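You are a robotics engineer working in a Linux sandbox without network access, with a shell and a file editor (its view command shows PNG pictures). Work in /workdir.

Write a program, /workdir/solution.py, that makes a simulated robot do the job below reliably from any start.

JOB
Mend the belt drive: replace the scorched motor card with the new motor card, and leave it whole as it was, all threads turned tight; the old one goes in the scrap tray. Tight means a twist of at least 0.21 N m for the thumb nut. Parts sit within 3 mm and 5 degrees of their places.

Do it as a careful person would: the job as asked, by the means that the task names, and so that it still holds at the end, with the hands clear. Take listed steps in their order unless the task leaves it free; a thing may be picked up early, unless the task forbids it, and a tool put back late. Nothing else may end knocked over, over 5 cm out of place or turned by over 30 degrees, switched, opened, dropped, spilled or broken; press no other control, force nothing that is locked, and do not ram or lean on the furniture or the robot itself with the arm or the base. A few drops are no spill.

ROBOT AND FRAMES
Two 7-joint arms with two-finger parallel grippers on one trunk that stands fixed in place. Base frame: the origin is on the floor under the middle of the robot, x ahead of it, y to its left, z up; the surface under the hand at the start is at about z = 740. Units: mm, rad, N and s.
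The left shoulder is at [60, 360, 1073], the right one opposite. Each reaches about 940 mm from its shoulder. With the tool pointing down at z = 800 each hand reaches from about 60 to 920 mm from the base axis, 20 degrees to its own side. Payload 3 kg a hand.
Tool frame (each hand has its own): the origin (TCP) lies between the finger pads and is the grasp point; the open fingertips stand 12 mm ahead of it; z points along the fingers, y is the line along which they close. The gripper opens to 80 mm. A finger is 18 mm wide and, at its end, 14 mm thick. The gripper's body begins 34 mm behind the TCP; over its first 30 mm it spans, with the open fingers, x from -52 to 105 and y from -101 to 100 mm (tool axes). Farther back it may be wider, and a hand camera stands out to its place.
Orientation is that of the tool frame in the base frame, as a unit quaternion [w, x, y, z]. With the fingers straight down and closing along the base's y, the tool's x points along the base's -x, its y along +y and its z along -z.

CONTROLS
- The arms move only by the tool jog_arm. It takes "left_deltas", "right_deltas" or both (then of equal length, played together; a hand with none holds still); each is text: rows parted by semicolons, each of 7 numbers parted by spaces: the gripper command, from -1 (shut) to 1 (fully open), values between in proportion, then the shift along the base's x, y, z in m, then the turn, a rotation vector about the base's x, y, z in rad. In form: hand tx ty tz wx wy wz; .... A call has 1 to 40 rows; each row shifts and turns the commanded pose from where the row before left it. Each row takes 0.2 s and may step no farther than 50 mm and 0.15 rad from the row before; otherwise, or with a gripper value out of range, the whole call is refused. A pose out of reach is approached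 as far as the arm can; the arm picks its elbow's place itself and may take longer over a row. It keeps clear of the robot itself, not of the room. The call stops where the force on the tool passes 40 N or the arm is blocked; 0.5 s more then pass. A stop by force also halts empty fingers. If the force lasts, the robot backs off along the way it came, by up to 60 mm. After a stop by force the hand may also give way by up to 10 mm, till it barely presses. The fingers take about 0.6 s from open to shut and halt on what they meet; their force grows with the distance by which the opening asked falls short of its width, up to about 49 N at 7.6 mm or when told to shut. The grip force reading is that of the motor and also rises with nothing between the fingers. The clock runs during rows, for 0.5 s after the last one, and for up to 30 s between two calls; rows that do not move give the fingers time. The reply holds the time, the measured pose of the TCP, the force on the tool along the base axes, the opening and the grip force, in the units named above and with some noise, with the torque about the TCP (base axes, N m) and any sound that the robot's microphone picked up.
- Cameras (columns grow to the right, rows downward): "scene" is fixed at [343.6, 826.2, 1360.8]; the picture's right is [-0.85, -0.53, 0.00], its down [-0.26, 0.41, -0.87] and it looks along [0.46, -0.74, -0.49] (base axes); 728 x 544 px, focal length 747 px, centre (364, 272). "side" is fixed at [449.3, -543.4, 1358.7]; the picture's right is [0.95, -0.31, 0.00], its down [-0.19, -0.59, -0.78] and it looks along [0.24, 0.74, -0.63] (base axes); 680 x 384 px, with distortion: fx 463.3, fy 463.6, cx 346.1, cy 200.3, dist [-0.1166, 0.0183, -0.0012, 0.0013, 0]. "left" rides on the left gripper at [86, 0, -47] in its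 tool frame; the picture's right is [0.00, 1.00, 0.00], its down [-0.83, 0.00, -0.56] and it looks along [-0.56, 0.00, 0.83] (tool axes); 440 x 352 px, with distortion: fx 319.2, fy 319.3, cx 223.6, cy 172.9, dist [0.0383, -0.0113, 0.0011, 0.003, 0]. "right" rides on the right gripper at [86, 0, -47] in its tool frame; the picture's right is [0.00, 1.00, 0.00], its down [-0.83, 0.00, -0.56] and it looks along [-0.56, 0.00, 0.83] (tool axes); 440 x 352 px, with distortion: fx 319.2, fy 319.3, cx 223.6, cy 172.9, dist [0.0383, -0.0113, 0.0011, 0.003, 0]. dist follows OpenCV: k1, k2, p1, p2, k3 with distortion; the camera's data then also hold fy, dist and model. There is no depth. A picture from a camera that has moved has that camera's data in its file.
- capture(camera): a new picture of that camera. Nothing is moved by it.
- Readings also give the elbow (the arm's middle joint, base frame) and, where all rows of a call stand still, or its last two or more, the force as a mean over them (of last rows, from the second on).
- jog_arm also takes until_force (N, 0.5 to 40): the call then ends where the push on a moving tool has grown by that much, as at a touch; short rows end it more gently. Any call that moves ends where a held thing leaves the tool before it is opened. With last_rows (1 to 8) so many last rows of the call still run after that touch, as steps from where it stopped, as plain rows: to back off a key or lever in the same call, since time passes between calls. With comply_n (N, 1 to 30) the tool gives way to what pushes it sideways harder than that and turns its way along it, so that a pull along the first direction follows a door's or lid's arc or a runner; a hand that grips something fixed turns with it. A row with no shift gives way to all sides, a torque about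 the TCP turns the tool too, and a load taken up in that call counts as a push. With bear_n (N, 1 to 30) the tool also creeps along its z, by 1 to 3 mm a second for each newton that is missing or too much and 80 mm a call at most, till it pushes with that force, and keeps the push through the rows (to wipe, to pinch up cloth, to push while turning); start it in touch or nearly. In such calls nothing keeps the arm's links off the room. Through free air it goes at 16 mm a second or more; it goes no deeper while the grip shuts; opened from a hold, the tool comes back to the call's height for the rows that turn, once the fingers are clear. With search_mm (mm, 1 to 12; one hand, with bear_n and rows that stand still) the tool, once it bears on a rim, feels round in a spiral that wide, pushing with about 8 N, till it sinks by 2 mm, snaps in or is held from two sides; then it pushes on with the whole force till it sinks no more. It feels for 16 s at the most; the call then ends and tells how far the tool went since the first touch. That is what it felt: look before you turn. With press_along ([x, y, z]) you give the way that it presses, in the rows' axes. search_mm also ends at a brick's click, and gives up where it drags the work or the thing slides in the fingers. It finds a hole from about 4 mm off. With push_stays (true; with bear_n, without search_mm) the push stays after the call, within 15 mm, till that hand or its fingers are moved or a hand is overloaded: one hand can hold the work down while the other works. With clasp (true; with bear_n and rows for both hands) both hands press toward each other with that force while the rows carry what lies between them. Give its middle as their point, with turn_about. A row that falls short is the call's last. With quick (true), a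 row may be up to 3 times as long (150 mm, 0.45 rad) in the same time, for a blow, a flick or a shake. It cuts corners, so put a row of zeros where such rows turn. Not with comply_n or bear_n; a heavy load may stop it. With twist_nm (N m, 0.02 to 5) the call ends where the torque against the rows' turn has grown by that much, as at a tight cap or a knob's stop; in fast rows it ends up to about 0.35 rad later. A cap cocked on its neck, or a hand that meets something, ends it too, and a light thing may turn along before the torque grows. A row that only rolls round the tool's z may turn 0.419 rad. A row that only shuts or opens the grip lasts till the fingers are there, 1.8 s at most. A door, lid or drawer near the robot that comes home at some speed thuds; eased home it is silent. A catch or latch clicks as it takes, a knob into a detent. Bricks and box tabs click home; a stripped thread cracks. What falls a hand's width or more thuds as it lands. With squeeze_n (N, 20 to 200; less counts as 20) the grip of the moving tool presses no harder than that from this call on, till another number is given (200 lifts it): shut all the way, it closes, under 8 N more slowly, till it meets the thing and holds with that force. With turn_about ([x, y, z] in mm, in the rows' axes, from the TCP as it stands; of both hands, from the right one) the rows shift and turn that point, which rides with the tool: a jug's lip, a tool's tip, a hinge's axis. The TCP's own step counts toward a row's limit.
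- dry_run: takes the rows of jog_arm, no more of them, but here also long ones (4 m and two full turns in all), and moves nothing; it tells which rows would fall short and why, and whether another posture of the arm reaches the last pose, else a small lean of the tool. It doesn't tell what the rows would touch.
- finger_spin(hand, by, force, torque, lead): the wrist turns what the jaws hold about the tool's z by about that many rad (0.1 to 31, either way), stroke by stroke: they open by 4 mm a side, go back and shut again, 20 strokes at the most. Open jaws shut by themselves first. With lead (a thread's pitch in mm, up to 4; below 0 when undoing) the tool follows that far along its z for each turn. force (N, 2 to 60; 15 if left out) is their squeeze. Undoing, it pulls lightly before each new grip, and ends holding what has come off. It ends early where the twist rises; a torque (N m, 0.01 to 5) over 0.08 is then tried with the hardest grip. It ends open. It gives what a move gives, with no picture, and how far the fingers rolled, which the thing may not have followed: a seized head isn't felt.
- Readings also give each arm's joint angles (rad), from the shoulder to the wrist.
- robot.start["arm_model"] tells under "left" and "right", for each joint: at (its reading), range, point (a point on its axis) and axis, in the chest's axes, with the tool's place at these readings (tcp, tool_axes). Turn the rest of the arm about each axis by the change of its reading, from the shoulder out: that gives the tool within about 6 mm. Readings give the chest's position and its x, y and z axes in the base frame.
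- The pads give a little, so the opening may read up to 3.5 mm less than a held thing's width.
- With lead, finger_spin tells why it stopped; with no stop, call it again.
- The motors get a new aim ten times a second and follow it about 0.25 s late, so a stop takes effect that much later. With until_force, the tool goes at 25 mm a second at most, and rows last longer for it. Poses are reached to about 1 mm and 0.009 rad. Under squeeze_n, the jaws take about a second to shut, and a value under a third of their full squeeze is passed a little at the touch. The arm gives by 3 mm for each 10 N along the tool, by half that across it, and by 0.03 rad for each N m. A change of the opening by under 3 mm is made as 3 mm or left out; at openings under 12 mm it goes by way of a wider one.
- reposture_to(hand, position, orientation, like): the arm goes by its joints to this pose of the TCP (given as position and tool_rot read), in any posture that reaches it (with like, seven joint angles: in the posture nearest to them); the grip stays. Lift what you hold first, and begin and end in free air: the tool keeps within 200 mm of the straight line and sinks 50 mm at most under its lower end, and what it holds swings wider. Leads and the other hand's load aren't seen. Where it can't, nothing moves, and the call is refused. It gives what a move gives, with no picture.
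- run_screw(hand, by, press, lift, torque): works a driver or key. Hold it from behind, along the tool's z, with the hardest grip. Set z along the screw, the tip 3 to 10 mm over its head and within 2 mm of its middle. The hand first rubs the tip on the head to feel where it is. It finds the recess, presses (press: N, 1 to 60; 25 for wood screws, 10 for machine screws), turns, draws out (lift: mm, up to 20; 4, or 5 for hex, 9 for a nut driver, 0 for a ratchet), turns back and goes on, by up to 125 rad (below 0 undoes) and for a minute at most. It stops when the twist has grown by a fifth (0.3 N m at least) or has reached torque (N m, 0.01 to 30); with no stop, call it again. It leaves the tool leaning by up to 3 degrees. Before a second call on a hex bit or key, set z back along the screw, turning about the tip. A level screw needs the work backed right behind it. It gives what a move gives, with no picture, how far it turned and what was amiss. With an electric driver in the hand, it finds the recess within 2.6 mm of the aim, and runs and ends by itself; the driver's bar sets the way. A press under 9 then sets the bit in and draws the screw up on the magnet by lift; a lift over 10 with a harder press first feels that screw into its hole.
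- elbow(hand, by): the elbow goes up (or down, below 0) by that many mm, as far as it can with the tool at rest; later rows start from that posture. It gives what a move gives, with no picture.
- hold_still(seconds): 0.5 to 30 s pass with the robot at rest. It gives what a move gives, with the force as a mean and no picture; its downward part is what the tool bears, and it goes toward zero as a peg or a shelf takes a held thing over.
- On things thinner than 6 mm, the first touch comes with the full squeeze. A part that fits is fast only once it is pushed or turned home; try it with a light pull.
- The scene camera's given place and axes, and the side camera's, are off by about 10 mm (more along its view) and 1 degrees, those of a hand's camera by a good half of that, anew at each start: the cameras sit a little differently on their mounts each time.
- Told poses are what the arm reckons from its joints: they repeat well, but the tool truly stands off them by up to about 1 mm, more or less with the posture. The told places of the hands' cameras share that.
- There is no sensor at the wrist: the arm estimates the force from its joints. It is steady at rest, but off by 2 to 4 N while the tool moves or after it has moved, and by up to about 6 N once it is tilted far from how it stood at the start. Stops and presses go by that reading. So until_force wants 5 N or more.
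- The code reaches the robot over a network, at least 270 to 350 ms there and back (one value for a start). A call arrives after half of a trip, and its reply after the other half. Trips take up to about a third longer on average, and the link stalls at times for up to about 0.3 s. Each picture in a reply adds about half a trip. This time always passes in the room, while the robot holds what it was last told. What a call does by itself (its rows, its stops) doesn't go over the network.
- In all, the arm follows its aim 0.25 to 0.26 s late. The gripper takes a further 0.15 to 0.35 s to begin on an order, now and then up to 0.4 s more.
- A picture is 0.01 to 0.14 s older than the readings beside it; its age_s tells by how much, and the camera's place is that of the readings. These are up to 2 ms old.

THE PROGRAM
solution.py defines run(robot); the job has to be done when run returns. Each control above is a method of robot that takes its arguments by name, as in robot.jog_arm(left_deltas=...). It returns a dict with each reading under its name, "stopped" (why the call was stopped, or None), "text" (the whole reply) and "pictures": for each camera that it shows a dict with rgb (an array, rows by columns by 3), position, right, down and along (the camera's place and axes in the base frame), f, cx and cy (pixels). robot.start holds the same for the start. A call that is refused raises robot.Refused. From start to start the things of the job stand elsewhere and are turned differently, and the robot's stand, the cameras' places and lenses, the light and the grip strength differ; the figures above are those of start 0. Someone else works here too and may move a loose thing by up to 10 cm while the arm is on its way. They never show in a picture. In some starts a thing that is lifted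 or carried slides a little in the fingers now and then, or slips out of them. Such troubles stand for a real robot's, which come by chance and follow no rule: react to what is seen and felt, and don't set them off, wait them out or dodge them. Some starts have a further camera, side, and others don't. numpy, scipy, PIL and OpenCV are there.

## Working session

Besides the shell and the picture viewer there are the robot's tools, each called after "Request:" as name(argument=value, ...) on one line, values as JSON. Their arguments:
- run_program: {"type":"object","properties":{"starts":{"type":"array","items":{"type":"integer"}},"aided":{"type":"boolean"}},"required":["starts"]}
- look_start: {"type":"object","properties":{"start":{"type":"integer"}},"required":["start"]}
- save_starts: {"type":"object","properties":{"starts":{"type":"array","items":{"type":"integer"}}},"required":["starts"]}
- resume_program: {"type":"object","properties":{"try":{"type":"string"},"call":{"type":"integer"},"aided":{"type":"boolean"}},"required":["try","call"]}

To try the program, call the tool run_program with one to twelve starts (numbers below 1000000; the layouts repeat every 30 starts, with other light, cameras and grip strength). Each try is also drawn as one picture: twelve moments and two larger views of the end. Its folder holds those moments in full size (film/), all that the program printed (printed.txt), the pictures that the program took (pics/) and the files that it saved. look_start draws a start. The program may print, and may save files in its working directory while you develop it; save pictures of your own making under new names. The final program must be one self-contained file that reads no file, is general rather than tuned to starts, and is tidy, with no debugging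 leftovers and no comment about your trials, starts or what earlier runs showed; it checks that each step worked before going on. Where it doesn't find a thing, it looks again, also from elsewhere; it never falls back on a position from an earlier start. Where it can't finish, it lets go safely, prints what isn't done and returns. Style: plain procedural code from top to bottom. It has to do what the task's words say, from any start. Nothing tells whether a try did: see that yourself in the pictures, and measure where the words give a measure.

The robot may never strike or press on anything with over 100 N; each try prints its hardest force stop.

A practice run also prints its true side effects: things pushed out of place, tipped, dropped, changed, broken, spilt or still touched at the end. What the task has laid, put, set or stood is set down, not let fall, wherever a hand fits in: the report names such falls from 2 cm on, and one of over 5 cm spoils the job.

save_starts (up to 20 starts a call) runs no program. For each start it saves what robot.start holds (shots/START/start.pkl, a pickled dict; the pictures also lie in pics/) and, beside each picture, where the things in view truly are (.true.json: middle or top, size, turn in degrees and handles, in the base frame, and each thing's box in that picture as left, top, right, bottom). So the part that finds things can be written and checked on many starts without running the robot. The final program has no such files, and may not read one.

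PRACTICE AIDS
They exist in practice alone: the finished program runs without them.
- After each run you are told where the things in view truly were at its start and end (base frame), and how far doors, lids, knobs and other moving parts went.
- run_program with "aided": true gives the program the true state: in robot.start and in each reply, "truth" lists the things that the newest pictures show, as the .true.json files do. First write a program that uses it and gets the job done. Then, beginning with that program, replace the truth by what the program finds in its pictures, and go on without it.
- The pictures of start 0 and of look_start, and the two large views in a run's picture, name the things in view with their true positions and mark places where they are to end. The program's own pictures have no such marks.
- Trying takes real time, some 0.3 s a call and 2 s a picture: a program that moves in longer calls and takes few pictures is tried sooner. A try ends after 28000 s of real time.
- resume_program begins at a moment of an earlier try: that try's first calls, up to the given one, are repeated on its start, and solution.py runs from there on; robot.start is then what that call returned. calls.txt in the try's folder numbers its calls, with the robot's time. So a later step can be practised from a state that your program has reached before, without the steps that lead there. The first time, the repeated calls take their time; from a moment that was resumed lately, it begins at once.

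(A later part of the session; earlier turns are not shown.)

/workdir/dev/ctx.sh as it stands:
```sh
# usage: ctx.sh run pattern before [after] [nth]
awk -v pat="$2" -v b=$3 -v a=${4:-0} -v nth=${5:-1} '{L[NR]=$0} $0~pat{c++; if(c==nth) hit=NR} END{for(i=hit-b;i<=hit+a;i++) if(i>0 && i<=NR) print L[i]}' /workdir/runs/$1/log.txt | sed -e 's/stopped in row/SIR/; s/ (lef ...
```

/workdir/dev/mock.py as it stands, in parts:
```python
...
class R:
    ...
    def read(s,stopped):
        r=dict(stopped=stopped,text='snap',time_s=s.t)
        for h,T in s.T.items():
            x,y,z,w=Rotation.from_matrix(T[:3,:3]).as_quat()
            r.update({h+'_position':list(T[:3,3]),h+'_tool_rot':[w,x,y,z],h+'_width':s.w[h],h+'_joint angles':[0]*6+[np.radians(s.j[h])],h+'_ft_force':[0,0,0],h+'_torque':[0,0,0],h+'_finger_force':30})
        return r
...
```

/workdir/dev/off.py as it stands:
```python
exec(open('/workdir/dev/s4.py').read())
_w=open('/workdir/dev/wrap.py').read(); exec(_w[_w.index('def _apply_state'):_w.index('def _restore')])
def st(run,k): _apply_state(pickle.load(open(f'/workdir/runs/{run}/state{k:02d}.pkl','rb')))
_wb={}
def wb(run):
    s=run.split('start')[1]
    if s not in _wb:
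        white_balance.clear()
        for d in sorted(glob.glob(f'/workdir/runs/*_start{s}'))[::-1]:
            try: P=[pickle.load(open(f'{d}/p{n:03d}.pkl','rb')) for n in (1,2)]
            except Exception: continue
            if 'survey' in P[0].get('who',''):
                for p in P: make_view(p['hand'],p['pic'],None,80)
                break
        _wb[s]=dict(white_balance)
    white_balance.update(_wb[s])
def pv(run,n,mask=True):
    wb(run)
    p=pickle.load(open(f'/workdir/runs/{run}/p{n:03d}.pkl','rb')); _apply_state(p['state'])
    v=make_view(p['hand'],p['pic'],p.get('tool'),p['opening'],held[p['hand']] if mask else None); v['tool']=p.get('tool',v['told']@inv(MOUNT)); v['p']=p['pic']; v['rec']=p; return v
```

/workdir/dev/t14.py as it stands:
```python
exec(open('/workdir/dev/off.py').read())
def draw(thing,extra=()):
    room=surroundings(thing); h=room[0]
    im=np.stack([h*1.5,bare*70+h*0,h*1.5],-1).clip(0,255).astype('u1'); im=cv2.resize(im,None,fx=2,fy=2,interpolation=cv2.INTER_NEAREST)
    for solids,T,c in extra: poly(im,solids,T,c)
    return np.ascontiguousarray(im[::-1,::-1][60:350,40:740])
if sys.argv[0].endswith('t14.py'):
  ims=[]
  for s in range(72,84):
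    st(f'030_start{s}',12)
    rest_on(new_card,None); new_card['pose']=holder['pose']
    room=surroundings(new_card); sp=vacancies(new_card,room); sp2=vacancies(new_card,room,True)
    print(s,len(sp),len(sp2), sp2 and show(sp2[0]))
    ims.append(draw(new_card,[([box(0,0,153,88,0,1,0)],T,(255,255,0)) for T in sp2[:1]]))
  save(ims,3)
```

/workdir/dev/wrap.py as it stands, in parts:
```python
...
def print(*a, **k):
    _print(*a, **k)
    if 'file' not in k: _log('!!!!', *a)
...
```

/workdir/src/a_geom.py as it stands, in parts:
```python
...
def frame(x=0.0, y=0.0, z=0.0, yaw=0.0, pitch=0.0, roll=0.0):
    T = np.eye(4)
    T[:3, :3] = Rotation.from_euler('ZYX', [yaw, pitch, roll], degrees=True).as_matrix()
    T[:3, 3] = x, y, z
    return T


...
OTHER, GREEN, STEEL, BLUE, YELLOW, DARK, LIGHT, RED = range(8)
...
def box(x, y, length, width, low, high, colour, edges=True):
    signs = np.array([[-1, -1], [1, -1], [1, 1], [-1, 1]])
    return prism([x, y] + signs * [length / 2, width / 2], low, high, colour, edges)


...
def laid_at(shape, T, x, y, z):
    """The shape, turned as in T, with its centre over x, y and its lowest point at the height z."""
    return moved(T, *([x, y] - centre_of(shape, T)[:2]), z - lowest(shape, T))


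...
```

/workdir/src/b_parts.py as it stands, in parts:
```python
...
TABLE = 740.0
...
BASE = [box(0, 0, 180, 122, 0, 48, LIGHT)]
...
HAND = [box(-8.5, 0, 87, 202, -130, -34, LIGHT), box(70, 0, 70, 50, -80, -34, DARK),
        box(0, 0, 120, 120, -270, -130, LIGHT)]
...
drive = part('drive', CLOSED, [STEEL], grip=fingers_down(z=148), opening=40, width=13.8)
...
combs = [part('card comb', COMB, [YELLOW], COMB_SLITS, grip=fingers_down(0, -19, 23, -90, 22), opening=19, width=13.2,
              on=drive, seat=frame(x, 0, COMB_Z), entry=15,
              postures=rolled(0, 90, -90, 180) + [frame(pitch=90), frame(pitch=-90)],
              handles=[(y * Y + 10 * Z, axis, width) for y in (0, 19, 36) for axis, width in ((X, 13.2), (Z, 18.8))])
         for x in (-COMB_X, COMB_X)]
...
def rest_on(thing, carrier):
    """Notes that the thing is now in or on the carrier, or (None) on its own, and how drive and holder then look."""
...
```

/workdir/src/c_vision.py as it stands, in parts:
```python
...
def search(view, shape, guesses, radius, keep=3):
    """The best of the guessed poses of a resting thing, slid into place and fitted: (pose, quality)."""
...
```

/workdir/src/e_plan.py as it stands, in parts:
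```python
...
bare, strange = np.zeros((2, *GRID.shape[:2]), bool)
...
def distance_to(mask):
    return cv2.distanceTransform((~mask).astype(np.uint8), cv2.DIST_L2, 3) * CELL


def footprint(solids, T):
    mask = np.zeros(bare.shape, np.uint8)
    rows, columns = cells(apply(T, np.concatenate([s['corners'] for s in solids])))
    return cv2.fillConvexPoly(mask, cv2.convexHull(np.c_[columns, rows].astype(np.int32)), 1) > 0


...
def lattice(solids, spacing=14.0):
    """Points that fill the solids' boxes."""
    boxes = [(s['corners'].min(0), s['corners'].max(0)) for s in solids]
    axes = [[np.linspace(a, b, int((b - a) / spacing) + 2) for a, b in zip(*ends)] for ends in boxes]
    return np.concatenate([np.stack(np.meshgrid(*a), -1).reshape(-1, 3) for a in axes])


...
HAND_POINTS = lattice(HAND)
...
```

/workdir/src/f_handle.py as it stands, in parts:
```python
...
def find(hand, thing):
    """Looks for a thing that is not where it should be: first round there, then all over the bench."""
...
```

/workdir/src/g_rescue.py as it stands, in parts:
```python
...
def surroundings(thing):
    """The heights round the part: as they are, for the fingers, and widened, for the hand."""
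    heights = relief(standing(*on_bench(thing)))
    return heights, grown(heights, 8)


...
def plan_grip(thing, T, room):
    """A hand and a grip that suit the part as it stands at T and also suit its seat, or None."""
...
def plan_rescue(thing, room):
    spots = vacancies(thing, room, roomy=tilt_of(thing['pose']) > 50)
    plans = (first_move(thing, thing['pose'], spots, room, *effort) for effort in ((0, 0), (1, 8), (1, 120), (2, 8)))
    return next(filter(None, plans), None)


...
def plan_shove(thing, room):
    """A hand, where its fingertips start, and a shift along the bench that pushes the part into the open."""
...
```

```bash
cd /workdir && for s in 84 85 86 87 88 89 90 91 92 94 95; do echo "== $s snap: $(grep -c -i snap runs/032_start$s/log.txt)"; grep -E 'tighten_nut' runs/032_start$s/log.txt | grep -v 'go<' | sed -E 's/.*\[.(.*)/\1/' | cut -c1-150 | tail -2; done; sh dev/ctx.sh 032_start88 'air filter slipped' 9 75 1 170 | grep -v 'PIC\|look_round<find\|go<travel<look_round'
```

```text
== 84 snap: 1
fingers rolled: 1.676', 'strokes: 3', 'stopped: the twist at the wrist rose to the torque asked for']
fingers rolled: 0.017', 'strokes: 2', 'stopped: the twist at the wrist rose to the torque asked for']
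== 85 snap: 1
fingers rolled: 2.251', 'strokes: 3', 'stopped: the twist at the wrist rose to the torque asked for']
fingers rolled: 0.017', 'strokes: 2', 'stopped: the twist at the wrist rose to the torque asked for']
== 86 snap: 1
fingers rolled: 2.251', 'strokes: 3', 'stopped: the twist at the wrist rose to the torque asked for']
fingers rolled: 0.017', 'strokes: 2', 'stopped: the twist at the wrist rose to the torque asked for']
== 87 snap: 1
fingers rolled: 1.71', 'strokes: 3', 'stopped: the twist at the wrist rose to the torque asked for']
fingers rolled: 0.017', 'strokes: 2', 'stopped: the twist at the wrist rose to the torque asked for']
== 88 snap: 1
.175, 0.768]', 'fingers rolled: 1.868', 'strokes: 3', 'stopped: the twist at the wrist rose to the torque asked for']
.175, 0.768]', 'fingers rolled: 0.0', 'strokes: 2', 'stopped: the twist at the wrist rose to the torque asked for']
== 89 snap: 1
fingers rolled: 1.484', 'strokes: 3', 'stopped: the twist at the wrist rose to the torque asked for']
fingers rolled: 0.035', 'strokes: 2', 'stopped: the twist at the wrist rose to the torque asked for']
== 90 snap: 1
fingers rolled: 2.339', 'strokes: 3', 'stopped: the twist at the wrist rose to the torque asked for']
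fingers rolled: 0.017', 'strokes: 2', 'stopped: the twist at the wrist rose to the torque asked for']
== 91 snap: 1
fingers rolled: 2.356', 'strokes: 3', 'stopped: the twist at the wrist rose to the torque asked for']
fingers rolled: 0.017', 'strokes: 2', 'stopped: the twist at the wrist rose to the torque asked for']
== 92 snap: 1
fingers rolled: 1.484', 'strokes: 3', 'stopped: the twist at the wrist rose to the torque asked for']
fingers rolled: 0.017', 'strokes: 2', 'stopped: the twist at the wrist rose to the torque asked for']
== 94 snap: 1
fingers rolled: 1.885', 'strokes: 3', 'stopped: the twist at the wrist rose to the torque asked for']
fingers rolled: 0.017', 'strokes: 2', 'stopped: the twist at the wrist rose to the torque asked for']
== 95 snap: 1
fingers rolled: 2.251', 'strokes: 3', 'stopped: the twist at the wrist rose to the torque asked for']
fingers rolled: 0.035', 'strokes: 2', 'stopped: the twist at the wrist rose to the torque asked for']
#361 r go<settle<descend [633.3, -181.3, 774.7] y180 l0 e 0.5 -1.1 -0.3|0.0 0.3 0.0 F -0 1 -2 Tz 0.0 w 75.6 0.0 j-125 ['head pan, tilt: [0.175, 0.768]']
#362 r go<settle<descend [633.1, -180.1, 774.4] y180 l0 e 0.3 0.1 -0.6|-0.3 -0.2 -0.1 F 0 -0 -2 Tz -0.08 w 75.6 0.1 j-124 ['head pan, tilt: [0.175, 0.768]']
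#363 r feel<sink<descend [633.4, -179.8, 753.7] y180 l0 e 0.3 0.3 0.7|0.0 0.1 -0.0 F -1 -0 -1 Tz -0.14 w 75.6 0.1 j-124 ['head pan, tilt: [0.175, 0.768]']
   close-up air filter 0.95 0.80
#365 r set_jaws<grasp<pick [633.5, -179.9, 753.7] y180 l0 e 0.1 -0.1 0.0|0.0 0.0 0.0 F -1 -0 -1 Tz -0.15 w 57.6 20.4 j-124 ['head pan, tilt: [0.175, 0.768]']
   took air filter (632.8 -180.2 740.0|-0.0 0.0 0.0) [-0.73  0.    0.7   0.   -0.11  0.  ]
#366 r feel<lift<pick [633.1, -179.8, 763.5] y180 l0 e -0.4 0.1 -0.2|-0.0 -0.0 0.0 F -1 0 -2 Tz -0.32 w 57.6 21.0 j-124 ['head pan, tilt: [0.175, 0.768]']
#367 r go<lift<pick [632.4, -179.1, 894.8] y180 l0 e -0.7 0.7 -40.2|0.1 -0.2 0.1 F -1 1 -1 Tz 0.02 w 51.7 0.1 j-129 ['head pan, tilt: [0.175, 0.768]', 'SIR 8: the held th
!!!! Setback: the air filter slipped out of the fingers.
#368 r set_jaws<recover [633.2, -179.0, 894.3] y180 l0 e 0.8 0.1 -0.5|0.0 0.2 -0.0 F -1 0 -2 Tz 0.07 w 61.6 0.1 j-129 ['head pan, tilt: [0.175, 0.768]']
#369 r feel<recover [633.1, -179.4, 935.8] y180 l0 e -0.1 -0.4 0.8|0.0 -0.1 -0.1 F -1 -1 -2 Tz 0.01 w 61.6 0.0 j-131 ['head pan, tilt: [0.175, 0.768]']
   locate air filter 3 3 0.95 (637.8 -214.2 740.0|5.5 0.0 0.0)
   rescue air filter ('right', 'pinch', '(637.8 -214.2 754.0|95.5 0.0 180.0)', 57.5, 'target', '(620.0 -180.0 740.0|-180.0 0.0 0.0)', 'tool', '(620.0 -180.0 754.0|-90.0 0
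#376 r go<travel<rescue [638.0, -214.0, 844.0] y-85 l0 e 0.2 0.2 0.0|0.0 -0.2 -0.2 F -1 0 -2 Tz 0.02 w 79.6 0.1 j112 ['head pan, tilt: [0.175, 0.768]']
#377 r go<descend<rescue [637.3, -213.7, 813.9] y-85 l0 e -0.5 0.5 -0.1|0.2 0.0 -0.1 F 0 1 -2 Tz -0.03 w 69.5 0.0 j110 ['head pan, tilt: [0.175, 0.768]']
#378 r go<settle<descend [638.0, -214.5, 775.4] y-85 l0 e 0.2 -0.3 -0.6|0.1 0.1 -0.1 F -1 1 -2 Tz 0.05 w 69.5 0.2 j107 ['head pan, tilt: [0.175, 0.768]']
#379 r feel<sink<descend [637.8, -214.5, 754.1] y-85 l0 e -0.2 0.0 0.1|0.0 -0.2 -0.0 F 1 -0 -1 Tz 0.04 w 69.5 0.1 j105 ['head pan, tilt: [0.175, 0.768]']
   close-up air filter 0.97 0.78
#381 r set_jaws<grasp<rescue [637.8, -214.5, 754.2] y-85 l0 e 0.0 0.0 0.1|0.0 0.0 0.0 F 1 -1 -1 Tz 0.04 w 57.6 21.0 j105 ['head pan, tilt: [0.175, 0.768]']
   took air filter (637.8 -214.2 740.0|5.5 0.0 0.0) [ 0.33  0.    0.2   0.   -0.08  0.  ]
#382 r feel<lift<rescue [638.3, -214.8, 774.5] y-85 l0 e 0.5 -0.3 0.3|0.0 -0.0 -0.0 F -1 0 -2 Tz -0.05 w 57.6 20.7 j105 ['head pan, tilt: [0.175, 0.768]']
#383 r go<lift<rescue [637.7, -215.1, 935.1] y-85 l0 e -0.6 -0.3 0.1|0.0 -0.0 -0.0 F -1 0 -2 Tz -0.13 w 57.6 20.9 j101 ['head pan, tilt: [0.175, 0.768]']
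#384 r go<travel<lower [620.2, -179.2, 934.7] y90 l0 e 0.2 0.5 -0.3|0.1 -0.3 -0.2 F -0 1 -2 Tz 0.06 w 57.4 19.9 j-61 ['head pan, tilt: [0.175, 0.768]']
#385 r go<settle<lower [620.2, -179.1, 779.1] y90 l0 e 0.2 0.6 -0.1|-0.1 0.0 0.4 F -0 1 -2 Tz 0.13 w 57.4 20.1 j-52 ['head pan, tilt: [0.175, 0.768]']
#386 r feel<sink<lower [620.2, -180.1, 758.2] y90 l0 e 0.0 -1.0 6.0|0.1 0.1 -0.0 F -0 0 -2 Tz 0.0 w 57.4 20.6 j-51 ['head pan, tilt: [0.175, 0.768]', 'SIR 15: FORCE
#387 r feel<sink<lower [620.1, -179.5, 758.2] y90 l0 e -0.1 0.6 6.0|-0.0 0.0 0.0 F -0 0 -1 Tz -0.01 w 57.4 20.3 j-51 ['head pan, tilt: [0.175, 0.768]', 'SIR 5: FORCE
#388 r set_jaws<let_go<put [620.1, -179.5, 758.2] y90 l0 e 0.0 0.0 0.0|0.0 0.0 0.0 F -0 0 -1 Tz 0.0 w 76.4 0.0 j-51 ['head pan, tilt: [0.175, 0.768]']
#389 r go<let_go<put [619.6, -179.3, 797.6] y90 l0 e -0.5 0.2 -0.6|-0.1 -0.1 0.0 F -1 -0 -2 Tz -0.1 w 76.4 0.1 j-53 ['head pan, tilt: [0.175, 0.768]']
   locate air filter 3 3 0.65 (620.0 -179.1 740.0|0.7 0.0 0.0)
   locate air filter 3 8 0.62 (596.1 21.8 796.6|-179.8 0.2 -49.6)
#397 r go<travel<inspect [624.6, 83.0, 952.5] y90 l0 e -0.5 0.5 0.5|0.2 0.2 -0.0 F -1 1 -1 Tz -0.24 w 80.0 0.0 j-39 ['head pan, tilt: [0.175, 0.768]']
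   recognise drive True (625.1 82.5 740.0|-89.5 0.0 0.0) edge 0.87 like 0.98 share 0.77
#399 r go<travel<reach_for [620.8, -179.6, 842.8] y0 l0 e 0.8 -0.5 -0.2|-0.1 -0.2 -0.2 F -1 0 -0 Tz -0.03 w 80.0 0.2 j28 ['head pan, tilt: [0.175, 0.768]']
   recognise air filter True (620.5 -179.0 740.0|-179.4 0.0 0.0) edge 1.00 like 0.93 share 1.00
#401 r go<descend<reach_for [620.4, -178.7, 812.8] y0 l0 e -0.1 0.3 -0.2|0.3 0.3 -0.2 F -0 1 0 Tz -0.04 w 76.0 0.0 j28 ['head pan, tilt: [0.175, 0.768]']
#402 r go<settle<descend [620.3, -179.2, 775.4] y1 l0 e -0.2 -0.2 0.4|-0.1 -0.2 0.4 F -1 0 -1 Tz 0.05 w 76.0 0.1 j30 ['head pan, tilt: [0.175, 0.768]']
#403 r feel<sink<descend [620.5, -179.4, 752.9] y1 l0 e 0.2 -0.2 -0.1|-0.0 -0.0 0.0 F -1 2 -1 Tz 0.05 w 76.0 0.0 j30 ['head pan, tilt: [0.175, 0.768]']
   close-up air filter 0.96 0.79
#405 r set_jaws<grasp<pick [620.5, -179.5, 753.1] y1 l0 e 0.0 -0.1 0.2|0.0 -0.1 0.0 F -1 2 -1 Tz 0.06 w 57.6 21.1 j30 ['head pan, tilt: [0.175, 0.768]']
   took air filter (620.5 -179.0 740.0|-179.4 0.0 0.0) [0.02 0.   0.1  0.   0.34 0.  ]
#406 r feel<lift<pick [619.8, -179.3, 762.5] y1 l0 e -0.7 0.2 -0.6|-0.0 0.1 -0.0 F -1 0 -3 Tz -0.02 w 57.6 21.0 j30 ['head pan, tilt: [0.175, 0.768]']
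#407 r go<lift<pick [620.3, -179.5, 869.6] y1 l0 e 0.5 -0.2 -65.4|-0.1 0.3 -0.0 F -1 -1 -0 Tz -0.06 w 38.4 0.1 j26 ['head pan, tilt: [0.175, 0.768]', 'SIR 7: the held thi
!!!! Setback: the air filter slipped out of the fingers.
#408 r set_jaws<recover [620.4, -179.6, 869.7] y1 l0 e 0.1 -0.1 0.1|0.0 0.0 0.0 F -2 -1 -1 Tz -0.08 w 48.6 0.1 j25 ['head pan, tilt: [0.175, 0.768]']
#409 r feel<recover [620.4, -180.0, 935.1] y1 l0 e 0.0 -0.4 0.1|-0.0 0.0 0.0 F -2 0 -1 Tz 0.02 w 48.6 0.0 j23 ['head pan, tilt: [0.175, 0.768]']
   locate air filter 3 3 0.67 (622.1 -193.1 740.0|14.3 0.0 0.0)
   locate air filter 3 8 0.63 (601.3 22.3 796.0|179.6 -0.7 -49.2)
   rescue air filter ('right', 'pinch', '(622.1 -193.1 754.0|104.3 0.0 180.0)', 57.5, 'target', '(632.0 -180.0 740.0|0.0 0.0 0.0)', 'tool', '(632.0 -180.0 754.0|-90.0 0.0
#416 r go<travel<rescue [621.9, -192.5, 844.6] y-75 l0 e -0.2 0.6 0.6|-0.4 0.0 0.3 F -1 -0 -1 Tz -0.07 w 79.6 0.1 j98 ['head pan, tilt: [0.175, 0.768]']
#417 r go<descend<rescue [622.6, -194.3, 813.4] y-76 l0 e 0.5 -1.2 -0.6|0.1 0.3 -0.2 F -0 -0 -2 Tz -0.02 w 69.5 0.0 j98 ['head pan, tilt: [0.175, 0.768]']
#418 r go<settle<descend [621.6, -192.2, 776.7] y-76 l0 e -0.5 0.9 0.7|0.2 -0.1 -0.3 F -1 1 -1 Tz 0.05 w 69.5 0.1 j99 ['head pan, tilt: [0.175, 0.768]']
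#419 r go<settle<descend [622.5, -193.3, 776.3] y-75 l0 e 0.4 -0.2 0.3|0.2 -0.1 0.2 F -1 -0 -2 Tz 0.02 w 69.5 0.1 j99 ['head pan, tilt: [0.175, 0.768]']
#420 r feel<sink<descend [622.3, -193.7, 753.3] y-75 l0 e -0.2 -0.4 -0.7|0.0 -0.0 -0.0 F -0 0 -2 Tz -0.02 w 69.5 0.0 j99 ['head pan, tilt: [0.175, 0.768]']
   close-up air filter 0.95 0.77
#422 r set_jaws<grasp<rescue [622.3, -193.8, 753.2] y-75 l0 e 0.0 -0.1 -0.1|0.0 0.0 0.0 F -0 -0 -2 Tz -0.05 w 57.6 20.7 j99 ['head pan, tilt: [0.175, 0.768]']
   took air filter (622.1 -193.1 740.0|-165.7 0.0 0.0) [ 0.7   0.   -0.8   0.   -0.14  0.  ]
#423 r feel<lift<rescue [622.6, -193.5, 773.2] y-75 l0 e 0.3 0.3 0.0|0.0 -0.0 -0.0 F -1 -0 -1 Tz -0.1 w 57.6 21.0 j99 ['head pan, tilt: [0.175, 0.768]']
#424 r go<lift<rescue [622.5, -193.4, 900.4] y-75 l0 e -0.1 0.1 -34.6|-0.1 0.4 0.0 F -2 0 -1 Tz -0.2 w 44.6 0.0 j95 ['head pan, tilt: [0.175, 0.768]', 'heard: thud', 'SIR
!!!! Setback: the air filter slipped out of the fingers.
#425 r set_jaws<recover [622.5, -193.2, 900.8] y-75 l0 e 0.0 0.2 0.4|0.0 0.0 0.0 F -2 0 -1 Tz -0.2 w 54.5 0.1 j95 ['head pan, tilt: [0.175, 0.768]']
```

```bash
cd /workdir && grep -h -B1 'took air filter' runs/*/log.txt | grep set_jaws | sed -E 's/.* w ([0-9.]+) ([0-9.]+).*/\1 \2/' | awk '{printf "%d %d\n",$1,$2/5}' | sort | uniq -c; for r in 021 022 027 028 030 032; do for d in runs/${r}_*; do n=$(grep -c 'slipped out' $d/log.txt); [ $n -gt 0 ] && echo "$d: $(grep 'slipped out' $d/log.txt | sed -E 's/.*: the (.*) slipped.*/\1/' | tr '\n' ',') grip $(grep -B1 'took fan plate' $d/log.txt | grep set_jaws | head -1| sed -E 's/.* w ([0-9.]+) ([0-9.]+).*/\2/')"; done; done; ls -d runs/0{21,22,27,28,30,32}_* | wc -l; grep -n -i 'squeeze\|filter' dev/e[1-6].py | head -20
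```

```text
    141 57 4
      9 57 5
      1 58 4
runs/021_start43: thumb nut,thumb nut,card comb,cover, grip 34.2
runs/021_start44: thumb nut,thumb nut, grip 36.9
runs/021_start47: thumb nut,new card, grip 41.0
runs/022_start44: thumb nut,thumb nut,thumb nut,thumb nut,thumb nut,new card, grip 36.3
runs/022_start47: thumb nut, grip 41.6
runs/022_start56: thumb nut, grip 
runs/022_start57: air filter, grip 
runs/022_start58: thumb nut, grip 
runs/027_start44: card comb, grip 37.1
runs/027_start57: fan plate, grip 47.5
runs/027_start58: cover, grip 37.9
runs/028_start65: air filter, grip 43.8
runs/028_start71: air filter, grip 35.6
runs/030_start72: card comb, grip 44.1
runs/030_start75: new card, grip 39.1
runs/030_start77: thumb nut, grip 42.9
runs/030_start78: air filter,card comb, grip 39.9
runs/030_start83: card comb,card comb, grip 39.7
runs/032_start86: air filter, grip 42.1
runs/032_start87: card comb,cover, grip 39.1
runs/032_start88: fan plate,air filter,air filter,air filter, grip 35.1
runs/032_start91: card comb, grip 45.0
runs/032_start93: card comb, grip 46.9
runs/032_start94: cover, grip 37.9
runs/032_start95: new card, grip 45.8
67
dev/e1.py:5:    move(h,D(0,0,857),step=20,until_force=10); snap(h,'filter')
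dev/e1.py:6:    grip(h,0,squeeze_n=25)
dev/e1.py:7:    shift(h,[0,0,15],step=5,wait=3); showtruth(snap(h,'filter_up'),'filter','fan')
dev/e1.py:12:    grip(h,76); showtruth(snap(h,'filter_down'),'filter')
dev/e1.py:18:    grip(h,0,squeeze_n=200)
dev/e2.py:16:    grip(h,0,squeeze_n=40); snap(h,'c_grip')
dev/e2.py:33:    grip(h,0,squeeze_n=40)
dev/e2.py:45:    grip(h,0,squeeze_n=200); snap(h,'k_grip')
dev/e3.py:23:        move(h,C(0,15*s,759),until_force=6); grip(h,0,squeeze_n=40)
dev/e3.py:30:    move(h,P(0,0,930),down(-90),grip=gv(70)); move(h,P(0,0,790)); move(h,P(0,0,757),until_force=8); grip(h,0,squeeze_n=200)
dev/e3.py:40:    move(h,P(0,0,930),down(-90),grip=gv(76)); move(h,P(0,0,790)); move(h,P(0,0,753),until_force=8); grip(h,0,squeeze_n=25)
dev/e3.py:41:    move(h,P(0,0,930)); move(h,D(0,0,930),down(yaw)); showtruth(snap(h,'f_hand'),'filter')
dev/e3.py:44:        move(h,D(dx,dy,852),until_force=8,wait=2,tag='filter %g %g'%(dx,dy))
dev/e3.py:45:        showtruth(snap(h,'f%d_%d'%(dx,dy)),'filter')
dev/e3.py:46:    grip(h,76); showtruth(snap(h,'f_rel'),'filter')
dev/e3.py:49:    move(h,P(0,0,960),down(-90),grip=gv(40)); move(h,P(0,0,870)); move(h,P(0,0,841),until_force=8); grip(h,0,squeeze_n=200)
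dev/e4.py:12:        grip(h,38); roll(h,5.2); grip(h,0,squeeze_n=20)
dev/e4.py:15:    grip(h,38); roll(h,2.6-j7(h)); grip(h,0,squeeze_n=20)
dev/e5.py:8:    grip(h,38); roll(h,2.0-j7(h)); roll(h,-0.3,tag='free'); roll(h,-0.3,tag='free'); grip(h,0,squeeze_n=200)
dev/e5.py:22:    grip(h,38); grip(h,0,squeeze_n=200)
```

```bash
cd /workdir && cat > dev/t20.py <<'EOF'
import glob,re,numpy as np
for d in sorted(glob.glob('runs/0[23]*_start*')):
    if d[5:8] not in ('021','022','027','028','030','032'): continue
    try: L=open(d+'/log.txt').read().split('\n')
    except: continue
    D=None
    for i,l in enumerate(L):
        m=re.search(r'recognise drive True \(([-\d.]+) ([-\d.]+) [-\d.]+\|([-\d.]+)',l)
        if m: D=list(map(float,m.groups()))
        if 'slipped out' in l:
            name=re.search(r'the (.*) slipped',l).group(1)
            if 'nut' in name and d[5:8]<'027': continue
            p=re.search(r'\] ?|\[([-\d.]+), ([-\d.]+), ([-\d.]+)\]',L[i-1]); 
            who=L[i-1].split()[3] if len(L[i-1].split())>3 else ''
            loc=next((x for x in L[i:i+40] if x.startswith('   locate')),'')
            nxt=[x.split()[0]+('-' if x.rstrip().endswith('None') else '+') for x in L[i:i+22] if x.startswith(('   rescue','   shove'))]
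            print(d[5:],name,'|',who,p and p.groups(),'D',D,'->',loc[loc.find('0.'):],nxt,'FAIL' if any('Not done' in x for x in L) else '')
EOF
python dev/t20.py; grep 'carry_drive' runs/032_start93/log.txt | grep ' go<' | cut -c1-170 | head; cat dev/t17.py
```

```text
021_start43 card comb | go<travel<lower ('657.4', '319.0', '927.9') D [621.9, 40.1, -90.5] -> 0.86 (652.4 405.2 749.5|114.0 -89.1 7.8) ['rescue+'] FAIL
021_start43 cover | go<lift<pick ('630.9', '252.0', '926.7') D [621.5, 39.7, -90.1] -> 0.93 (630.3 252.1 740.0|90.7 0.0 0.0) [] FAIL
021_start47 new card | go<settle<lower ('816.6', '365.8', '838.0') D [671.2, 19.2, -90.5] -> 0.76 (818.5 361.6 750.9|123.8 3.4 -0.1) ['rescue+'] FAIL
022_start44 new card | feel<lift<pick ('841.3', '310.1', '865.6') D [672.4, 18.0, -90.3] -> 0.73 (859.6 284.6 741.1|56.7 0.0 -86.0) ['rescue-'] FAIL
022_start57 air filter | go<lift<pick ('811.6', '330.7', '869.1') D [625.3, 61.1, -90.0] -> 0.98 (811.4 331.1 740.0|0.3 0.0 0.0) [] FAIL
027_start44 card comb | feel<sink<lower ('800.0', '473.3', '773.5') D [671.9, 19.4, -90.1] -> 0.0|-0.2 0.0 0.0) [] 
027_start57 fan plate | feel<lift<pick ('631.3', '59.2', '878.8') D [631.1, 59.1, -89.6] -> 0.94 (630.3 59.7 833.1|90.6 0.0 -0.0) [] 
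027_start58 cover | feel<lift<pick ('624.5', '79.7', '932.2') D [624.3, 79.1, -89.2] -> 0.76 (623.5 78.1 787.6|90.6 0.2 -0.4) [] 
028_start65 air filter | go<travel<lower ('627.9', '195.1', '935.0') D [625.9, 38.9, -91.3] -> 0.95 (629.5 245.7 740.0|42.9 0.0 0.0) [] 
028_start71 air filter | go<travel<lower ('679.3', '-209.0', '934.9') D [671.0, 41.9, -90.7] -> 0.93 (677.0 -170.6 740.0|64.8 0.0 0.0) [] 
030_start72 card comb | go<settle<lower ('632.8', '583.4', '835.6') D [623.6, 42.0, -90.3] -> 0.0|-0.1 0.0 0.0) [] 
030_start75 new card | go<lift<pick ('835.1', '353.9', '977.3') D [624.9, 61.0, -90.4] -> 0.71 (849.5 321.5 741.1|89.9 -0.0 -86.0) ['rescue-', 'shove+'] FAIL
030_start77 thumb nut | go<travel<lower ('667.1', '219.4', '933.3') D [673.4, 20.5, -89.8] -> 0.63 (673.8 -25.7 869.2|-9.1 -0.2 -0.7) [] 
030_start78 air filter | go<travel<lower ('630.8', '-262.3', '935.6') D [623.6, 40.0, -90.2] -> 0.96 (629.6 -219.0 740.0|0.3 0.0 0.0) [] 
030_start78 card comb | go<settle<lower ('613.0', '479.7', '805.4') D [624.2, 39.4, -90.3] -> 0.2 740.0|90.1 0.0 0.0) [] 
030_start83 card comb | go<lift<pick ('624.6', '-502.8', '894.6') D [623.9, 39.3, -90.2] -> 0.92 (645.9 -519.0 747.3|107.6 -90.0 0.0) ['rescue+'] 
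030_start83 card comb | go<lift<rescue ('621.8', '-166.8', '900.9') D [623.9, 40.5, -90.3] -> 0.99 (621.4 -166.2 740.0|48.7 0.0 0.0) ['rescue+'] 
032_start86 air filter | go<lift<pick ('691.3', '552.4', '917.8') D [679.8, 119.2, -90.8] -> 0.88 (690.5 553.2 740.0|-0.7 0.0 0.0) [] 
032_start87 card comb | go<settle<lower ('595.9', '472.1', '812.5') D [622.5, 61.6, -90.1] -> 0.0|-0.5 0.0 0.0) [] 
032_start87 cover | go<lift<pick ('631.6', '274.7', '924.0') D [624.0, 60.4, -89.9] -> 0.87 (631.9 275.5 740.0|89.6 0.0 0.0) [] 
032_start88 fan plate | feel<lift<pick ('624.2', '79.4', '882.9') D [624.5, 80.0, -90.0] -> 0.94 (624.5 79.6 832.5|89.7 0.1 0.0) [] 
032_start88 air filter | go<lift<pick ('632.4', '-179.1', '894.8') D [625.1, 82.5, -89.5] -> 0.95 (637.8 -214.2 740.0|5.5 0.0 0.0) ['rescue+'] 
032_start88 air filter | go<lift<pick ('620.3', '-179.5', '869.6') D [625.1, 82.5, -89.5] -> 0.67 (622.1 -193.1 740.0|14.3 0.0 0.0) ['rescue+'] 
032_start88 air filter | go<lift<rescue ('622.5', '-193.4', '900.4') D [625.1, 82.5, -89.5] -> 0.66 (629.3 -182.2 740.0|38.4 0.0 0.0) [] 
032_start91 card comb | go<settle<lower ('727.7', '-260.7', '833.8') D [624.9, 118.8, -90.1] -> 0.97 (734.1 -240.5 747.3|-2.9 90.0 0.0) [] 
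032_start93 card comb | go<travel<lower ('660.7', '81.8', '933.4') D [679.3, 39.7, -90.5] -> 0.97 (732.7 145.4 747.2|92.5 83.6 10.2) ['rescue-', 'shove-', 'rescue-', 'shove-'] FAIL
032_start94 cover | go<lift<pick ('632.8', '251.8', '921.9') D [631.3, 37.7, -90.4] -> 0.86 (632.9 251.0 740.0|89.8 0.0 0.0) [] 
032_start95 new card | go<lift<pick ('752.8', '368.6', '966.4') D [623.6, 38.2, -90.3] -> 0.69 (756.7 364.0 749.9|119.0 3.9 -3.1) ['rescue+'] 
#26 53/110 l go<carry_drive<set_up [739.3, 97.9, 889.1] y-131 l0 e -0.4 0.3 -10.8|-0.1 -0.0 -0.1 F 5 -2 -19 Tz -0.03 w 14.1 46.7 j0 47 28 -98 
#27 55/122 l go<carry_drive<set_up [739.9, 98.3, 909.1] y-131 l0 e 0.6 0.4 9.2|0.0 0.3 0.1 F 2 -1 -28 Tz -0.02 w 14.1 47.6 j-0 46 29 -98 
#28 59/154 l go<carry_drive<set_up [679.2, 39.4, 897.5] y-90 l0 e -0.8 -0.6 0.6|-0.1 0.1 -0.2 F 1 -0 -30 Tz -0.22 w 14.1 47.2 j8 39 23 -53 
exec(open('/workdir/dev/t14.py').read())
rng=np.random.default_rng(1)
for s in range(72,84):
    st(f'030_start{s}',12); bare[grown(grown(bare, 24) == 0, 24) == 0] = True
    rest_on(new_card,None); out=[]
    for k in range(8):
        sh=new_card['all_round']; H=holder['pose']
        if k<4: T=laid_at(sh,H@frame(yaw=rng.uniform(-20,20)+180*(k%2),roll=105),*apply(H@frame(yaw=180*(k%2)),[rng.uniform(-30,30),-22,0])[:2],TABLE)
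        else:
            room=surroundings(new_card)
            for _ in range(200):
                t=rng.uniform(0,1); p=H[:2,3]*t+drive['pose'][:2,3]*(1-t)+rng.normal(0,50,2)
                T=laid_at(sh,frame(yaw=rng.uniform(0,360),roll=86),*p,TABLE)
                if not room[0][footprint(CARD,T)].any() and bare[footprint(CARD,T)].all(): break
        new_card['pose']=T; room=surroundings(new_card); t0=time.time()
        n=0; txt=''
        for n in range(3):
            w=plan_rescue(new_card,room)
            if not w: txt+='-(%d)'%len(pinches(new_card,new_card['pose'],room))+('shove' if plan_shove(new_card,room) else ''); break
            txt+=w[0][0]+'%.0f'%np.linalg.norm(attitude(w[0],new_card['pose']@w[1])[0])
            if tilt_of(w[3])<1: txt+='>%.0f'%(w[3][2,3]-755); break
            new_card['pose']=w[4]
        out.append(txt+'[%.0fs]'%(time.time()-t0))
    print(s,*out)
```

```bash
cd /workdir && cat dev/t14.py; cat > dev/t21.py <<'EOF'
exec(open('/workdir/dev/t14.py').read())
import sys
mode=sys.argv[1]; seed=int(sys.argv[2])
if 'thin' in mode:
    HAND[0]=box(0,0,68,202,-130,-34,LIGHT); HAND_POINTS=lattice(HAND)
rng=np.random.default_rng(seed)
tot={}
for s in range(84,96):
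    for thing,k in ((combs[0],14),(air_filter,16)):
        if s==93 and k>14: continue
        st(f'032_start{s}',k); out=[]
        for j in range(3):
            sh=thing['all_round']; thing.update(barred=[]); rest_on(thing,None)
            room=surroundings(thing); D=distance_to(footprint(BASE,drive['pose']))
            for _ in range(2000):
                p=drive['pose'][:2,3]+rng.uniform(-170,170,2)
                post=thing['postures'][rng.integers(0,6)] if thing is combs[0] else frame()
                if thing is combs[0] and abs(post[2,1])>0.5: continue
                T=laid_at(sh,frame(yaw=rng.uniform(0,360))@post,*p,TABLE); F=footprint(sh['solids'],T)
                if not room[0][F].any() and bare[F].all() and D[F].min()<50: break
            thing['pose']=T; t0=time.time()
            txt='g' if plan_grip(thing,T,room) else 'r' if plan_rescue(thing,room) else 's' if plan_shove(thing,room) else '-'
            tot[thing['name'],txt]=tot.get((thing['name'],txt),0)+1
            out.append('%s(%.0f,%.0f;%.0f)[%.0f]'%(txt,*(p-drive['pose'][:2,3]),D[F].min(),time.time()-t0))
        print(s,thing['name'],*out,flush=True)
print(sorted(tot.items()))
EOF
(timeout 570 python dev/t21.py now 1 > /tmp/a.txt 2>&1 &  timeout 570 python dev/t21.py thin 1 > /tmp/b.txt 2>&1; wait); paste -d'|' <(cut -c1-90 /tmp/a.txt) <(cut -d' ' -f4- /tmp/b.txt | sed -E 's/\([^)]*\)//g'); tail -1 /tmp/a.txt /tmp/b.txt
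```

```text
exec(open('/workdir/dev/off.py').read())
def draw(thing,extra=()):
    room=surroundings(thing); h=room[0]
    im=np.stack([h*1.5,bare*70+h*0,h*1.5],-1).clip(0,255).astype('u1'); im=cv2.resize(im,None,fx=2,fy=2,interpolation=cv2.INTER_NEAREST)
    for solids,T,c in extra: poly(im,solids,T,c)
    return np.ascontiguousarray(im[::-1,::-1][60:350,40:740])
if sys.argv[0].endswith('t14.py'):
  ims=[]
  for s in range(72,84):
    st(f'030_start{s}',12)
    rest_on(new_card,None); new_card['pose']=holder['pose']
    room=surroundings(new_card); sp=vacancies(new_card,room); sp2=vacancies(new_card,room,True)
    print(s,len(sp),len(sp2), sp2 and show(sp2[0]))
    ims.append(draw(new_card,[([box(0,0,153,88,0,1,0)],T,(255,255,0)) for T in sp2[:1]]))
  save(ims,3)
84 card comb s(121,123;30)[9] -(75,114;8)[3] s(142,111;46)[5]|s[7] -[4] s[1]
84 air filter r(111,-114;22)[0] r(-35,-168;42)[0] r(-27,-134;0)[0]|r[0] r[0] r[0]
85 card comb s(125,45;23)[3] -(115,77;19)[6] -(97,-70;15)[3]|r[12] s[3] -[2]
85 air filter s(119,36;23)[6] -(-8,-127;4)[7] r(141,58;42)[0]|s[4] -[15] r[0]
86 card comb -(26,104;0)[1] s(140,5;38)[2] -(157,50;50)[2]|-[1] s[2] -[3]
86 air filter -(133,-27;40)[3] -(98,1;4)[3] -(6,-126;4)[3]|-[4] -[4] -[2]
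87 card comb r(121,-23;15)[0] s(88,-116;8)[3] -(119,72;25)[7]|r[0] s[12] s[8]
87 air filter r(109,94;19)[0] s(132,114;36)[9] -(103,-73;11)[7]|r[0] r[0] r[0]
88 card comb r(126,125;46)[36] -(-19,-133;8)[3] -(28,-146;19)[4]|r[35] s[2] r[9]
88 air filter r(102,48;4)[0] r(147,99;44)[0] r(152,59;50)[0]|r[0] r[0] r[0]
89 card comb r(1,-144;11)[0] r(-5,-152;31)[0] r(67,-126;8)[11]|r[0] r[0] r[18]
89 air filter r(-21,-154;34)[0] s(11,-149;19)[4] -(103,52;4)[1]|r[0] s[4] -[1]
90 card comb r(131,19;27)[13] r(108,-75;4)[14] r(145,105;42)[29]|r[14] r[32] r[28]
90 air filter -(112,55;11)[6] r(128,135;43)[0] r(120,37;27)[0]|s[6] r[0] r[0]
91 card comb r(151,-90;46)[0] -(116,23;23)[5] s(139,119;39)[48]|r[0] -[5] r[41]
91 air filter s(146,95;42)[4] -(111,27;8)[8] r(154,33;50)[0]|r[0] r[0] r[0]
92 card comb s(96,-110;31)[1] s(105,-104;37)[1] -(92,169;46)[3]|s[1] s[1] -[3]
92 air filter r(-14,-128;8)[0] s(117,-55;19)[6] r(29,-154;31)[0]|r[0] s[2] r[0]
93 card comb r(112,79;31)[0] s(-47,-150;15)[2] s(16,-161;27)[2]|r[0] s[9] s[1]
94 card comb r(98,-97;8)[9] r(154,41;46)[0] s(117,152;44)[5]|r[13] r[0] s[1]
94 air filter r(131,-111;32)[0] -(115,68;11)[6] r(7,-147;19)[0]|r[0] -[6] r[0]
95 card comb r(85,150;22)[0] r(139,60;34)[19] s(149,14;42)[55]|r[1] r[23] r[26]
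95 air filter r(109,109;11)[0] r(3,163;31)[0] g(-34,-159;34)[0]|r[0] r[0] g[0]
[(('air filter', '-'), 9), (('air filter', 'g'), 1), (('air filter', 'r'), 18), (('air fil|6), , 1), , 22), , 4), , 6), , 18), , 12)]tail: option used in invalid context -- 1
```

```bash
cd /workdir && tail -n1 /tmp/a.txt && tail -n1 /tmp/b.txt
```

```text
[(('air filter', '-'), 9), (('air filter', 'g'), 1), (('air filter', 'r'), 18), (('air filter', 's'), 5), (('card comb', '-'), 10), (('card comb', 'r'), 14), (('card comb', 's'), 12)]
[(('air filter', '-'), 6), (('air filter', 'g'), 1), (('air filter', 'r'), 22), (('air filter', 's'), 4), (('card comb', '-'), 6), (('card comb', 'r'), 18), (('card comb', 's'), 12)]
```

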